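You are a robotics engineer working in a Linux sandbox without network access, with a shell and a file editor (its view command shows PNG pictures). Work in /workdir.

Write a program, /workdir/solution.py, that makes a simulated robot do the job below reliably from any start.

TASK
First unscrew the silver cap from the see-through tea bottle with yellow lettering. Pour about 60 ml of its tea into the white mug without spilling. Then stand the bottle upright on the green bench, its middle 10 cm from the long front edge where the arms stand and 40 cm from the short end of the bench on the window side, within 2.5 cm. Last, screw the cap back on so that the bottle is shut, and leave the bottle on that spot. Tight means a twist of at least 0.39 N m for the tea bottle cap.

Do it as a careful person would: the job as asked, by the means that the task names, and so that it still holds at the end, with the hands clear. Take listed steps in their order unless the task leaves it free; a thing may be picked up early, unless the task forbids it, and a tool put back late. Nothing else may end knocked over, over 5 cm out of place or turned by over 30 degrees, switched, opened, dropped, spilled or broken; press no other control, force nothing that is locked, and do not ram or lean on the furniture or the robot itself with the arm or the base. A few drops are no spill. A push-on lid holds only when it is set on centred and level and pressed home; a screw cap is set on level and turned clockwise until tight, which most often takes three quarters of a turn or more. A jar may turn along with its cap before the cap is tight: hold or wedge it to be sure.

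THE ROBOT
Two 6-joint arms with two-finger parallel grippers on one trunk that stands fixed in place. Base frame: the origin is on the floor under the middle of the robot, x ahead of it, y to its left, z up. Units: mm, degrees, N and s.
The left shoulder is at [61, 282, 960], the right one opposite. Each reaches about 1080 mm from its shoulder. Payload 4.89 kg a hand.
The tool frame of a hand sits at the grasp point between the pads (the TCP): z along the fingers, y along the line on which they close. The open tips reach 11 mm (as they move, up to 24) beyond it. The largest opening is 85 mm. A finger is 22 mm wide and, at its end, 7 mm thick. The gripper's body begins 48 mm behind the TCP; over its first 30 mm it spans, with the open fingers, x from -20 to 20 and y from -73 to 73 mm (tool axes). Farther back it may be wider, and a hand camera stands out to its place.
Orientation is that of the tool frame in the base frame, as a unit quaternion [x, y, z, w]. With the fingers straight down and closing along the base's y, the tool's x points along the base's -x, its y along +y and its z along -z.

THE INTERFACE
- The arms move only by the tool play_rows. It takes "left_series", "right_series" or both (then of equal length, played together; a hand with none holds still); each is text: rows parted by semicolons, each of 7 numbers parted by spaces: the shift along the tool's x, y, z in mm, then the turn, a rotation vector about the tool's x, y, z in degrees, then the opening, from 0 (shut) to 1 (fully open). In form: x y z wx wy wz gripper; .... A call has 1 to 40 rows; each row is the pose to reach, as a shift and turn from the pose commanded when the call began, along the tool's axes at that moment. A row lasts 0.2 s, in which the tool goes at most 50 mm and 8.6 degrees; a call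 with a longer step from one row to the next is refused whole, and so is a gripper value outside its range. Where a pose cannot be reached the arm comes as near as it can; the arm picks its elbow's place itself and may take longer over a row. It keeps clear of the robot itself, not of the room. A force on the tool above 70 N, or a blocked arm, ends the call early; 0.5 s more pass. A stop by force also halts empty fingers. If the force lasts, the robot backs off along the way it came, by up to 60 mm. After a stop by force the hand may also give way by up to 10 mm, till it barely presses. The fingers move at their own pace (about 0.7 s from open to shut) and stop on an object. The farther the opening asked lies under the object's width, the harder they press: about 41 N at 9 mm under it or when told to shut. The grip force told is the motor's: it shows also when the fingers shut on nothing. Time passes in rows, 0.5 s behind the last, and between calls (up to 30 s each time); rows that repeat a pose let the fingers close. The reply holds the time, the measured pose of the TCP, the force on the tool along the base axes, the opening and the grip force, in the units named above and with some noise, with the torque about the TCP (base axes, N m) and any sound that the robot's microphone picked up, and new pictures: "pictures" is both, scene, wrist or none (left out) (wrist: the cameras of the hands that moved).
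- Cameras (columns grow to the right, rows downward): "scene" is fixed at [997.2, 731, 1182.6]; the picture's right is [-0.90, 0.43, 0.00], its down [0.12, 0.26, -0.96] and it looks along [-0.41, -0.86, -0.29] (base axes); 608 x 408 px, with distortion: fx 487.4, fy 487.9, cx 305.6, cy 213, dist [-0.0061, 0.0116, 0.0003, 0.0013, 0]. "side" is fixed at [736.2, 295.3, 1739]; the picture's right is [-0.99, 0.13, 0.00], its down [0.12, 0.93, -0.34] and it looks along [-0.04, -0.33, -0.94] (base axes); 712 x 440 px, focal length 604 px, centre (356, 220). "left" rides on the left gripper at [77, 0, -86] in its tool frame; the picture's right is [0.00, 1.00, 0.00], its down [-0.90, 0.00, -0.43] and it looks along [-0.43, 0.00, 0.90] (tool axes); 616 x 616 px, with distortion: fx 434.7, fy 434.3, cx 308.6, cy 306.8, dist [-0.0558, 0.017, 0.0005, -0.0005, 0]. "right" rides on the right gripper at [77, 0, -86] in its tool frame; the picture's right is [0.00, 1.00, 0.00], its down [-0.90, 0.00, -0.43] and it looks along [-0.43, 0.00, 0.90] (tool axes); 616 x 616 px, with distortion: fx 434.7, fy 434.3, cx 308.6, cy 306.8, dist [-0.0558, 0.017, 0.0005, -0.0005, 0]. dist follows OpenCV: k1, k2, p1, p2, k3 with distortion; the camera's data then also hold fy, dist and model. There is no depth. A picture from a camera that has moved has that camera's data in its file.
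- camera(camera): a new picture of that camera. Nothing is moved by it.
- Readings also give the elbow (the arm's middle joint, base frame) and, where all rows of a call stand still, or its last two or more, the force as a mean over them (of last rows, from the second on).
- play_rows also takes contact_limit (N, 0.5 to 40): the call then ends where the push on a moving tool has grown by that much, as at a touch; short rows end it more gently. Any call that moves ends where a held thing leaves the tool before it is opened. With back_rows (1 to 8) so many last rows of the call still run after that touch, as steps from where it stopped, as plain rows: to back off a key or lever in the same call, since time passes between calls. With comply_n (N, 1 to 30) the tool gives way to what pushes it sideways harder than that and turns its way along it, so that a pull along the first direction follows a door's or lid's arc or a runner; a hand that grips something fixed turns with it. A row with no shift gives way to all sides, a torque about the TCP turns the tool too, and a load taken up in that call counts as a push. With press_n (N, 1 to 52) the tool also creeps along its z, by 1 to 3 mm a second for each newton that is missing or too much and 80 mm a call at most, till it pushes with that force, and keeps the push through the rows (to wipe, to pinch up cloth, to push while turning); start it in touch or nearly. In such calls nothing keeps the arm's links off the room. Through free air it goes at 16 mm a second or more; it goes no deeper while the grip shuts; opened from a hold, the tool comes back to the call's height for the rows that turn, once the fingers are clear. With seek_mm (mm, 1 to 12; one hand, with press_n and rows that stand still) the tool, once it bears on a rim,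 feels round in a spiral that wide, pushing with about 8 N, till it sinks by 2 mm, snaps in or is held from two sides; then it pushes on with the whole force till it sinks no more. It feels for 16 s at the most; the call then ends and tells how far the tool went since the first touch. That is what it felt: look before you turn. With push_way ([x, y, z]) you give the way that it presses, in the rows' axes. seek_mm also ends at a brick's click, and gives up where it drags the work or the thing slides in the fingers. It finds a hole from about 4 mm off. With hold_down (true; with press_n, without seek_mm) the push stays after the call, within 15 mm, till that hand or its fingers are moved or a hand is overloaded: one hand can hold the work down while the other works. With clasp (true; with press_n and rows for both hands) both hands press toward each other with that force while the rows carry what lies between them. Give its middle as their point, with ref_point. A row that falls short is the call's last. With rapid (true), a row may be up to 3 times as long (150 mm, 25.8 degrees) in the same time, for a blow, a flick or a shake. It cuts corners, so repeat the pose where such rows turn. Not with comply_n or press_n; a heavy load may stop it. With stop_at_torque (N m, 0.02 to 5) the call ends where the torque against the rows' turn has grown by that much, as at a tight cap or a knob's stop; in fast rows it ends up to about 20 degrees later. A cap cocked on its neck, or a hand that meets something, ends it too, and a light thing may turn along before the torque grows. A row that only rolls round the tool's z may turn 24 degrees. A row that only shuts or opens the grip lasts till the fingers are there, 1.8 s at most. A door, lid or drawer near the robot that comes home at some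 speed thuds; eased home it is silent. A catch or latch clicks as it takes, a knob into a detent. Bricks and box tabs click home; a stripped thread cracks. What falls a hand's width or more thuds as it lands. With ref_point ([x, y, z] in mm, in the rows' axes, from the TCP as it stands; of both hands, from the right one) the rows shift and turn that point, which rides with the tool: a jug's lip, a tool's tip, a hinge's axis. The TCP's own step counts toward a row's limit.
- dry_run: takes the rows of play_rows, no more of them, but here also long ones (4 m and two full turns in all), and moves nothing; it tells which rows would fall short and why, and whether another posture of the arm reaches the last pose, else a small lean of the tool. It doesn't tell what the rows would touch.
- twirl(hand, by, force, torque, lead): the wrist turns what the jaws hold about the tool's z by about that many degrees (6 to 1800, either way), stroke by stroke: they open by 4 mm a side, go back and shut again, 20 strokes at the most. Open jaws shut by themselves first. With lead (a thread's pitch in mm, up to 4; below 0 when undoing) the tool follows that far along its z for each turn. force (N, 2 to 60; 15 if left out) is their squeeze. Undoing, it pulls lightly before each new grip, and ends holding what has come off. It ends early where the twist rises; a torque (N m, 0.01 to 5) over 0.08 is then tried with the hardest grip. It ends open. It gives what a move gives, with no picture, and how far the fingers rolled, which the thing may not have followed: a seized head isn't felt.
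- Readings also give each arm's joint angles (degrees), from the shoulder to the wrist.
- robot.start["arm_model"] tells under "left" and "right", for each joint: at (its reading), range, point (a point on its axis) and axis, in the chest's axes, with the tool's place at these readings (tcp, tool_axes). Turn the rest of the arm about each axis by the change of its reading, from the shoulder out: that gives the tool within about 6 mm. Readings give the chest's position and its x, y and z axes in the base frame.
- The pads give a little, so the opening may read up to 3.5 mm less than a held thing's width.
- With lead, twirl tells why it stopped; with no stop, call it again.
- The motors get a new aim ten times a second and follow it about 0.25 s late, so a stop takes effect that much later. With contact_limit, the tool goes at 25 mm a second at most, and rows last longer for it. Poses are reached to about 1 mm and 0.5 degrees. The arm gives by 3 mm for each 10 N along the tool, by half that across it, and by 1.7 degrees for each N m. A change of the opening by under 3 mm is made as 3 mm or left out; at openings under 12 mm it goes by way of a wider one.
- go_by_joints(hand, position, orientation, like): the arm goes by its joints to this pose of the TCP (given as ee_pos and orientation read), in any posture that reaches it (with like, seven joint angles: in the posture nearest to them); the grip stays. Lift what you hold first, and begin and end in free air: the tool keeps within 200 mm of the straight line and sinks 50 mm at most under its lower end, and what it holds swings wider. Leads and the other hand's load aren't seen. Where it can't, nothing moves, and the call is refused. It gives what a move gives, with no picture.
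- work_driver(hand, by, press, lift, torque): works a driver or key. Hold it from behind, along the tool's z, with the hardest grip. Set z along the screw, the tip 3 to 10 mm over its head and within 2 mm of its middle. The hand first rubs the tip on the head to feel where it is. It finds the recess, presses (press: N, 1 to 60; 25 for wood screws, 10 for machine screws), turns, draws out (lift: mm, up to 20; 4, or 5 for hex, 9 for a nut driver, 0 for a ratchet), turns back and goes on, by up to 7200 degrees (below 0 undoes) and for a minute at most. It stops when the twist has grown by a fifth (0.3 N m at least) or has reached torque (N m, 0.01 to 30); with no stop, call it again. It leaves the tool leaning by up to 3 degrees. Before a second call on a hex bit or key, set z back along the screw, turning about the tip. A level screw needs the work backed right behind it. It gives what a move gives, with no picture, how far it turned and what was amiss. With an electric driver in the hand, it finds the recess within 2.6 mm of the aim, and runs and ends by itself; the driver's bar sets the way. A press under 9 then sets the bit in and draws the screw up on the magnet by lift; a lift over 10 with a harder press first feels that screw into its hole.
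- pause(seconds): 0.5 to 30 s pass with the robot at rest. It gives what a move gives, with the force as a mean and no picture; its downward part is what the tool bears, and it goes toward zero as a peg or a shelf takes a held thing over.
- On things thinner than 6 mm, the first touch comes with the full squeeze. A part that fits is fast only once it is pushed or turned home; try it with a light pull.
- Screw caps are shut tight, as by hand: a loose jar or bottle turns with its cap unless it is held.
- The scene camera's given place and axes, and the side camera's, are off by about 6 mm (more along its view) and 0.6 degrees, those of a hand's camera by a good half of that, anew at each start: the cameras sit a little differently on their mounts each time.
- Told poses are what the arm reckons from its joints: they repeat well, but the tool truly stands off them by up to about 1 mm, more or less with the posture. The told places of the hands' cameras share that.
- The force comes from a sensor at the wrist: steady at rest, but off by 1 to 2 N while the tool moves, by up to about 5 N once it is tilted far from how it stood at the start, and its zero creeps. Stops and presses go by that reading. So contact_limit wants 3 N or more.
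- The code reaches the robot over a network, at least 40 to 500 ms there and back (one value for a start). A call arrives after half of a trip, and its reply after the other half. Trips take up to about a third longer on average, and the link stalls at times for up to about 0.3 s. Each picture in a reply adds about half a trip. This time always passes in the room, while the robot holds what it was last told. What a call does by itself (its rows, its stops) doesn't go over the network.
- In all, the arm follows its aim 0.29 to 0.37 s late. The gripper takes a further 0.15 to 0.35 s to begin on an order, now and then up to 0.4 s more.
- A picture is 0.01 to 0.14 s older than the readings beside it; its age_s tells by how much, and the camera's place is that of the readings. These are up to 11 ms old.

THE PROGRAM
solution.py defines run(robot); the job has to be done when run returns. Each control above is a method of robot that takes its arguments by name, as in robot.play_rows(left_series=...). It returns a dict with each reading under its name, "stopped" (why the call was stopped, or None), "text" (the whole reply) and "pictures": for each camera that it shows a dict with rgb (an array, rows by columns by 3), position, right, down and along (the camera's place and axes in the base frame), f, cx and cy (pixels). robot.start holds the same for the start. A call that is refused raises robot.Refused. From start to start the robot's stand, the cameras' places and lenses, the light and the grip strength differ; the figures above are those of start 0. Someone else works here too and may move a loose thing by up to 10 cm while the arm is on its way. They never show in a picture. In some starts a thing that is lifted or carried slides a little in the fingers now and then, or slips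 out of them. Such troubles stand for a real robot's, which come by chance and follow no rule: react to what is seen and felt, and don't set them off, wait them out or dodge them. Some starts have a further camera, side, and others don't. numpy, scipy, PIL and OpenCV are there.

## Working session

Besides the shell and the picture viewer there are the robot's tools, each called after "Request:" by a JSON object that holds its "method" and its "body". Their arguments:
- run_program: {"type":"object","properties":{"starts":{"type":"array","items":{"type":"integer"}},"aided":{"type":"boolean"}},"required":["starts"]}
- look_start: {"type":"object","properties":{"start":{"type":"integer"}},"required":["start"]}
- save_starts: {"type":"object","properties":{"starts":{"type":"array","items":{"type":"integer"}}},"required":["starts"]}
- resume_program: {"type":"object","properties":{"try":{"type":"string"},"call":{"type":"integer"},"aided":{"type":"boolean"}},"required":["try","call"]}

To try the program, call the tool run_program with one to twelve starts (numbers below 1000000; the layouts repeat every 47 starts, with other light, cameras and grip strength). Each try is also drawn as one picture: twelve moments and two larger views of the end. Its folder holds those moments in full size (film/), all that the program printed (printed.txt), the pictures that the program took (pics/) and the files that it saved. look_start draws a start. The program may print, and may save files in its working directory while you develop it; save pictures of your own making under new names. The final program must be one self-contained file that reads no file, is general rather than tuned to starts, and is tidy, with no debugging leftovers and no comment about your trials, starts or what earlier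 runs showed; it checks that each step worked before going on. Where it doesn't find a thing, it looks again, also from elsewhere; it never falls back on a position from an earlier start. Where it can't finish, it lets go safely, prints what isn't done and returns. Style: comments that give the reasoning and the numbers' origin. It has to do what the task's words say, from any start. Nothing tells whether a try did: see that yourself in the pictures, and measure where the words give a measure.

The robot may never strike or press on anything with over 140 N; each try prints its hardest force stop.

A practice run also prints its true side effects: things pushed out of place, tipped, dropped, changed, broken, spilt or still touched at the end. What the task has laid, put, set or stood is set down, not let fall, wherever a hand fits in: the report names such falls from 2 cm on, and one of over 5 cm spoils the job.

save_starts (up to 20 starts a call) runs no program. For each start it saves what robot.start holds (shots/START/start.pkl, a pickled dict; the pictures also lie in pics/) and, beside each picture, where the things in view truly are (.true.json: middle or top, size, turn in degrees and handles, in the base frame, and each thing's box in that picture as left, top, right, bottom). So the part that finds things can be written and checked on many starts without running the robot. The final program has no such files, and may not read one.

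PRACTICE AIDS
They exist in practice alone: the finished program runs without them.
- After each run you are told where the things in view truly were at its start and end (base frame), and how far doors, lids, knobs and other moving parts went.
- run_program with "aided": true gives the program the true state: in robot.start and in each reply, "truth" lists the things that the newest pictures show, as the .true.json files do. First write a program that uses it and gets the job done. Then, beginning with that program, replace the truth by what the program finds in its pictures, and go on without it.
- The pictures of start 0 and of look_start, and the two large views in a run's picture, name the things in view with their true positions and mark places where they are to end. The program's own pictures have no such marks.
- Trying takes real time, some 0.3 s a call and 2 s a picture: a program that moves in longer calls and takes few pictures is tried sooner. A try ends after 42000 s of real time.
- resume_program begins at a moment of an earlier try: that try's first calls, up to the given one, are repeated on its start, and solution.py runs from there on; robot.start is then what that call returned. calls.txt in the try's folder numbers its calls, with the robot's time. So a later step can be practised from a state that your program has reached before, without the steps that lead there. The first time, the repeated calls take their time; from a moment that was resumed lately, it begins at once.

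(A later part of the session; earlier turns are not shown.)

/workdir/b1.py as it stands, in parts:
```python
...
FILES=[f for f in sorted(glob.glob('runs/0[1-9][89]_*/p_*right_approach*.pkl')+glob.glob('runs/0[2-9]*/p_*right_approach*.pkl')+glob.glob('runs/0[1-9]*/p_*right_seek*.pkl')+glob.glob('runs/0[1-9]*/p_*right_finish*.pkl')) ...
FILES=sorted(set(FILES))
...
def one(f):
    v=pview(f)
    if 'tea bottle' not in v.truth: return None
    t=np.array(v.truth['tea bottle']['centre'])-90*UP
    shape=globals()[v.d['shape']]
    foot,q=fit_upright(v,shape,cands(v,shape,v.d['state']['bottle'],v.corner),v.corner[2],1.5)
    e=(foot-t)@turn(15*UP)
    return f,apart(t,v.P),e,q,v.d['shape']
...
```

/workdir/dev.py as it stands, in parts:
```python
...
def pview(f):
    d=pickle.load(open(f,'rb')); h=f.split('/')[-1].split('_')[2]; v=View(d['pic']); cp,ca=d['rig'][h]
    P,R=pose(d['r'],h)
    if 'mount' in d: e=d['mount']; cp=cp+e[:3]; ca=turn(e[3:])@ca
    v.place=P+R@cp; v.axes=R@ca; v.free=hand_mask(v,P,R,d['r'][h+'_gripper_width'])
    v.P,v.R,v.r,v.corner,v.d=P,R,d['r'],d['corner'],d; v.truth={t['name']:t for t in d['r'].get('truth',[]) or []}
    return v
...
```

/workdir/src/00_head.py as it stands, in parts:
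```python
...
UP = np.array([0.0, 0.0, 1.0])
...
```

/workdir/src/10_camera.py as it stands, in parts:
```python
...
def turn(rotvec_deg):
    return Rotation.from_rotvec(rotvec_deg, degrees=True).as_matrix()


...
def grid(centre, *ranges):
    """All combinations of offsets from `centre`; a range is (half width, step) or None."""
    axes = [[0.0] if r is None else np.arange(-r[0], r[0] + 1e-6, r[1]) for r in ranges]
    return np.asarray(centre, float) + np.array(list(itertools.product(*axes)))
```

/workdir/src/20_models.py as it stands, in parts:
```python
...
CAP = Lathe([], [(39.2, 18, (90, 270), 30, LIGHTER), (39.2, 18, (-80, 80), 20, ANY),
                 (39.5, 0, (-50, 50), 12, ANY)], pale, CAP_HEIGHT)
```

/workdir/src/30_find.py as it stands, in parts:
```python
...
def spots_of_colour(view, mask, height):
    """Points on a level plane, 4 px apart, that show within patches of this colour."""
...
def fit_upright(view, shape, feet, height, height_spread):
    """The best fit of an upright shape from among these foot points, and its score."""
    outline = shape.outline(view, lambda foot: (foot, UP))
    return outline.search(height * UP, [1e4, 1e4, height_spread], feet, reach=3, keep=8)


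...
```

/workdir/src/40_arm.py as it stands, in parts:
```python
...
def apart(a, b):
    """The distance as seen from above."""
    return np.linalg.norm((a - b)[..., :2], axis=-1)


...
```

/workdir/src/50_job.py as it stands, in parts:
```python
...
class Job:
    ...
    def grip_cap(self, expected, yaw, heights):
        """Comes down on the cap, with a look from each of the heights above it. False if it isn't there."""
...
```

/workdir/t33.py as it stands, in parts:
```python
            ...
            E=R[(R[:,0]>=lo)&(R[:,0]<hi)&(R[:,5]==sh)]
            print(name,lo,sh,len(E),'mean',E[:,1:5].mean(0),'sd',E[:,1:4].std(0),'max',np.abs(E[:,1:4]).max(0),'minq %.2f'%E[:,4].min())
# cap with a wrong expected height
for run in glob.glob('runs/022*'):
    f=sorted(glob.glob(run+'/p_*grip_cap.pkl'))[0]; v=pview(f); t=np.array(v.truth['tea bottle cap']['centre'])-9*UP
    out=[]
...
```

```bash
cd /workdir && cat > t34.py <<'EOF'
from b1 import *
import b1,re
def cands(v,shape,expected,corner,spread):
    feet = spots_of_colour(v, shape.patch(v), corner[2] + shape.patch_height) - shape.patch_height * UP
    d=feet-corner; feet=feet[(d[:,0]>10)&(d[:,0]<520)&(d[:,1]>10)&(d[:,1]<1000)]
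    if expected is not None:
        step = np.linalg.norm(expected - v.place) / 150
        feet = np.vstack([feet, grid(expected, (5 * step, step), (5 * step, step), (4*spread,spread) if spread else None)])
    return feet
for spread,cs in ((1.5,0),(4,0),(4,4)):
    R=[]
    for f in FILES:
        v=pview(f); t=np.array(v.truth['tea bottle']['centre'])-90*UP
        if apart(t,v.P)<45: continue
        sh=globals()[v.d['shape']]
        foot,q=fit_upright(v,sh,cands(v,sh,v.d['state']['bottle'],v.corner,cs),v.corner[2],spread)
        R.append([apart(t,v.P),*((foot-t)@turn(15*UP)),q,'SHUT' in v.d['shape']])
    R=np.array(R)
    for lo,hi in ((45,85),(85,190),(190,900)):
        for sh in (0,1):
            E=R[(R[:,0]>=lo)&(R[:,0]<hi)&(R[:,5]==sh)]
            print(spread,cs,lo,sh,len(E),'mean',E[:,1:5].mean(0),'sd',E[:,1:4].std(0),'max',np.abs(E[:,1:4]).max(0),'minq %.2f'%E[:,4].min())
for run in glob.glob('runs/022*'):
    f=sorted(glob.glob(run+'/p_*grip_cap.pkl'))[0]; v=pview(f); t=np.array(v.truth['tea bottle cap']['centre'])-9*UP
    out=[]
    for dz in (0,-4,-8,-18):
        foot,q=fit_upright(v,CAP,cands(v,CAP,t+dz*UP,np.r_[v.corner[:2],t[2]+dz],4),t[2]+dz,4); out.append('%s %.2f'%((foot-t).round(1),q))
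    print(*out, pview(glob.glob(run+'/p_05*')[0]).corner)
EOF
python3 t34.py
```

```text
1.5 0 45 0 16 mean [-0.05 -0.71  0.54  0.82] sd [0.81 1.1  1.  ] max [1.95 2.81 2.15] minq 0.72
1.5 0 45 1 10 mean [-0.39 -0.53  0.37  0.83] sd [0.39 0.94 1.26] max [1.03 2.7  2.37] minq 0.78
1.5 0 85 0 32 mean [ 0.28 -0.72  0.29  0.88] sd [0.9  1.16 0.93] max [2.11 3.53 3.67] minq 0.79
1.5 0 85 1 28 mean [-0.24 -0.67  0.39  0.85] sd [0.58 1.03 1.09] max [1.47 3.39 3.11] minq 0.80
1.5 0 190 0 16 mean [ 0.7  -0.98 -0.05  0.89] sd [2.02 1.17 1.15] max [6.66 3.48 4.25] minq 0.82
1.5 0 190 1 34 mean [ 0.88 -0.73 -0.98  0.87] sd [2.03 1.14 2.08] max [7.51 3.93 6.39] minq 0.74
4 0 45 0 16 mean [-0.09 -0.72  0.59  0.82] sd [0.79 1.1  1.03] max [2.14 2.8  2.25] minq 0.73
4 0 45 1 10 mean [-0.39 -0.53  0.48  0.83] sd [0.4  0.94 1.09] max [1.03 2.71 1.66] minq 0.77
4 0 85 0 32 mean [ 0.33 -0.71  0.27  0.88] sd [0.83 1.16 0.93] max [1.95 3.53 3.92] minq 0.80
4 0 85 1 28 mean [-0.26 -0.68  0.49  0.85] sd [0.6  1.03 0.94] max [1.48 3.39 2.51] minq 0.81
4 0 190 0 16 mean [ 0.73 -0.99 -0.09  0.89] sd [2.03 1.16 1.18] max [6.81 3.47 4.35] minq 0.82
4 0 190 1 34 mean [ 1.65 -0.7  -1.98  0.86] sd [2.88 1.23 3.43] max [ 9.06  4.1  10.27] minq 0.73
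4 4 45 0 16 mean [ 0.19 -0.64  0.23  0.82] sd [0.91 1.21 2.22] max [2.98 2.8  7.15] minq 0.72
4 4 45 1 10 mean [-0.42 -0.54  0.71  0.84] sd [0.4  0.94 0.89] max [1.03 2.71 1.66] minq 0.77
4 4 85 0 32 mean [ 0.33 -0.71  0.51  0.88] sd [0.81 1.15 0.3 ] max [1.95 3.52 1.03] minq 0.82
4 4 85 1 28 mean [-0.05 -0.66  0.25  0.86] sd [2.32 1.02 2.89] max [11.49  3.4  14.48] minq 0.81
4 4 190 0 16 mean [ 0.27 -0.94  0.17  0.89] sd [1.28 1.22 0.43] max [2.6  3.47 1.33] minq 0.86
4 4 190 1 34 mean [ 0.59 -0.73 -1.13  0.89] sd [2.64 1.19 3.32] max [ 6.97  4.1  10.27] minq 0.81
[-1.3  0.2 -2. ] 1.00 [-1.3  0.2 -2. ] 1.00 [-1.3  0.2 -2.1] 1.00 [-1.3  0.2 -2.1] 0.99 [ 652.87 -251.22  758.59]
[-0.8 -0.1 -1.1] 1.00 [-0.7 -0.1 -1. ] 1.00 [-0.8 -0.1 -1.1] 1.00 [-0.8 -0.1 -1.1] 1.00 [ 650.4  -299.88  761.34]
[-1.9 -1.5 -1.7] 1.00 [-1.9 -1.5 -1.7] 1.00 [-1.9 -1.5 -1.7] 1.00 [-1.9 -1.4 -1.8] 1.00 [ 600.67 -350.64  758.17]
[-1.  -0.3 -1.2] 1.00 [-1.  -0.3 -1.1] 1.00 [-1.  -0.3 -1.2] 1.00 [-1.  -0.3 -1.3] 1.00 [ 700.44 -300.94  760.75]
[-1.2  0.1 -2. ] 0.99 [-1.2  0.1 -2. ] 0.99 [-1.2  0.1 -2. ] 0.99 [-1.2  0.1 -2.1] 0.99 [ 650.68 -349.5   759.78]
[-0.9  0.4 -1. ] 0.99 [-0.9  0.4 -1. ] 0.99 [-0.9  0.5 -1.1] 0.99 [-1.   0.5 -1.2] 0.99 [ 601.2  -299.93  758.65]
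```

```bash
cd /workdir && grep BOTTLE runs/022_start7/printed.txt | grep right; cat > t34.py <<'EOF'
from b1 import *
import b1,re
def cands(v,shape,expected,corner,hs):
    feet = spots_of_colour(v, shape.patch(v), corner[2] + shape.patch_height) - shape.patch_height * UP
    d=feet-corner; feet=feet[(d[:,0]>10)&(d[:,0]<520)&(d[:,1]>10)&(d[:,1]<1000)]
    if expected is not None:
        step = np.linalg.norm(expected - v.place) / 150
        feet = np.vstack([feet, grid(np.r_[expected[:2],corner[2]], (5 * step, step), (5 * step, step), hs)])
    return feet
print([round(pview(glob.glob(r+'/p_05*')[0]).corner[2],1) for r in sorted(glob.glob('runs/018*')+glob.glob('runs/022*'))])
for spread,cs in ((1.5,None),(1.5,(4,2)),(2,(4,2))):
    R=[]
    for f in FILES:
        v=pview(f); t=np.array(v.truth['tea bottle']['centre'])-90*UP
        if apart(t,v.P)<45: continue
        sh=globals()[v.d['shape']]; c=pview(glob.glob(f[:f.rindex('/')]+'/p_05*')[0]).corner
        foot,q=fit_upright(v,sh,cands(v,sh,v.d['state']['bottle'],c,cs),c[2],spread)
        R.append([apart(t,v.P),*((foot-t)@turn(15*UP)),q,'SHUT' in v.d['shape']])
        if spread==2 and np.abs(R[-1][1:4]).max()>4: print(f,np.array(R[-1]))
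    R=np.array(R)
    for lo,hi in ((45,85),(85,190),(190,900)):
        for sh in (0,1):
            E=R[(R[:,0]>=lo)&(R[:,0]<hi)&(R[:,5]==sh)]
            print(spread,cs,lo,sh,len(E),'mean',E[:,1:5].mean(0),'sd',E[:,1:4].std(0),'max',np.abs(E[:,1:4]).max(0),'minq %.2f'%E[:,4].min())
EOF
python3 t34.py
```

```text
   p_05_right_seek_bottle 18.0 SHUT_BOTTLE [695.9 -18.  750.9] q 0.79 ([690.0, -20.0, 850.0], 0)
   p_06_right_approach_bottle 21.4 SHUT_BOTTLE [697.3 -18.2 755.5] q 0.77 ([690.0, -20.0, 850.0], 0)
   p_07_right_approach_bottle 24.0 SHUT_BOTTLE [690.  -19.7 756.9] q 0.80 ([690.0, -20.0, 850.0], 0)
   p_08_right_approach_bottle 27.0 SHUT_BOTTLE [690.4 -19.8 757.9] q 0.80 ([690.0, -20.0, 850.0], 0)
   p_09_right_approach_bottle 30.1 SHUT_BOTTLE [689.9 -19.9 757.6] q 0.80 ([690.0, -20.0, 850.0], 0)
   p_22_right_approach_bottle 190.4 OPEN_BOTTLE [706.4  51.  755.7] q 0.82 ([700.0, 49.0, 850.0], 0)
   p_23_right_approach_bottle 193.0 OPEN_BOTTLE [701.4  50.  756.3] q 0.83 ([700.0, 49.0, 850.0], 0)
   p_24_right_approach_bottle 196.1 OPEN_BOTTLE [700.5  50.  757.5] q 0.79 ([700.0, 49.0, 850.0], 0)
   p_25_right_approach_bottle 199.1 OPEN_BOTTLE [700.1  49.7 758.1] q 0.79 ([700.0, 49.0, 850.0], 0)
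   p_32_right_finish 308.9 SHUT_BOTTLE [699.7  49.6 758.9] q 0.89 ([699.0, 49.0, 850.0], 0)
[np.float64(758.5), np.float64(759.1), np.float64(760.9), np.float64(759.3), np.float64(760.8), np.float64(759.8), np.float64(761.3), np.float64(758.2), np.float64(758.6), np.float64(758.7)]
1.5 None 45 0 16 mean [ 0.12 -0.67 -0.03  0.81] sd [0.88 1.08 0.83] max [1.98 2.81 1.64] minq 0.72
1.5 None 45 1 10 mean [-0.28 -0.53 -0.32  0.81] sd [0.42 0.94 1.28] max [1.03 2.7  1.66] minq 0.76
1.5 None 85 0 32 mean [ 0.38 -0.71  0.35  0.88] sd [0.84 1.16 0.5 ] max [2.02 3.52 1.28] minq 0.81
1.5 None 85 1 28 mean [ 0.23 -0.63 -0.13  0.84] sd [0.72 1.04 1.06] max [1.47 3.39 2.52] minq 0.79
1.5 None 190 0 16 mean [ 0.92 -0.92 -0.27  0.88] sd [2.   1.21 0.85] max [4.8  3.45 2.7 ] minq 0.84
1.5 None 190 1 34 mean [ 0.53 -0.7  -0.7   0.88] sd [1.43 1.17 1.84] max [3.51 3.93 6.39] minq 0.74
1.5 (4, 2) 45 0 16 mean [-0.12 -0.72  0.78  0.83] sd [0.85 1.11 0.94] max [2.55 2.81 2.24] minq 0.74
1.5 (4, 2) 45 1 10 mean [-0.51 -0.53  1.14  0.85] sd [0.61 0.94 0.46] max [1.95 2.7  2.03] minq 0.82
1.5 (4, 2) 85 0 32 mean [ 0.37 -0.7   0.39  0.88] sd [0.79 1.16 0.57] max [2.01 3.52 2.27] minq 0.81
1.5 (4, 2) 85 1 28 mean [-0.3  -0.66  0.78  0.86] sd [0.72 1.04 0.64] max [2.35 3.39 1.81] minq 0.80
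1.5 (4, 2) 190 0 16 mean [ 0.38 -0.93  0.12  0.89] sd [1.42 1.21 0.4 ] max [2.62 3.45 1.29] minq 0.86
1.5 (4, 2) 190 1 34 mean [-0.02 -0.72 -0.34  0.89] sd [1.54 1.17 1.9 ] max [3.51 3.93 6.39] minq 0.74
runs/018_start2/p_05_right_seek_bottle.pkl [244.57   3.73   0.02  -4.97   0.85   1.  ]
runs/022_start7/p_05_right_seek_bottle.pkl [245.09   4.08   0.32  -6.56   0.8    1.  ]
runs/022_start8/p_05_right_seek_bottle.pkl [245.8    1.37  -0.37  -4.41   0.87   1.  ]
runs/022_start9/p_05_right_seek_bottle.pkl [243.7    4.48  -0.49  -5.38   0.83   1.  ]
2 (4, 2) 45 0 16 mean [-0.12 -0.73  1.01  0.83] sd [0.87 1.1  1.  ] max [2.56 2.81 3.04] minq 0.74
2 (4, 2) 45 1 10 mean [-0.5  -0.52  1.08  0.85] sd [0.62 0.94 0.53] max [1.95 2.7  2.07] minq 0.82
2 (4, 2) 85 0 32 mean [ 0.38 -0.71  0.35  0.88] sd [0.82 1.16 0.74] max [2.01 3.52 3.42] minq 0.80
2 (4, 2) 85 1 28 mean [-0.34 -0.67  0.81  0.86] sd [0.74 1.04 0.64] max [2.38 3.39 1.81] minq 0.80
2 (4, 2) 190 0 16 mean [ 0.38 -0.93  0.11  0.89] sd [1.35 1.21 0.4 ] max [2.63 3.45 1.28] minq 0.86
2 (4, 2) 190 1 34 mean [ 0.12 -0.72 -0.47  0.89] sd [1.91 1.18 2.26] max [4.48 3.98 6.56] minq 0.80
```

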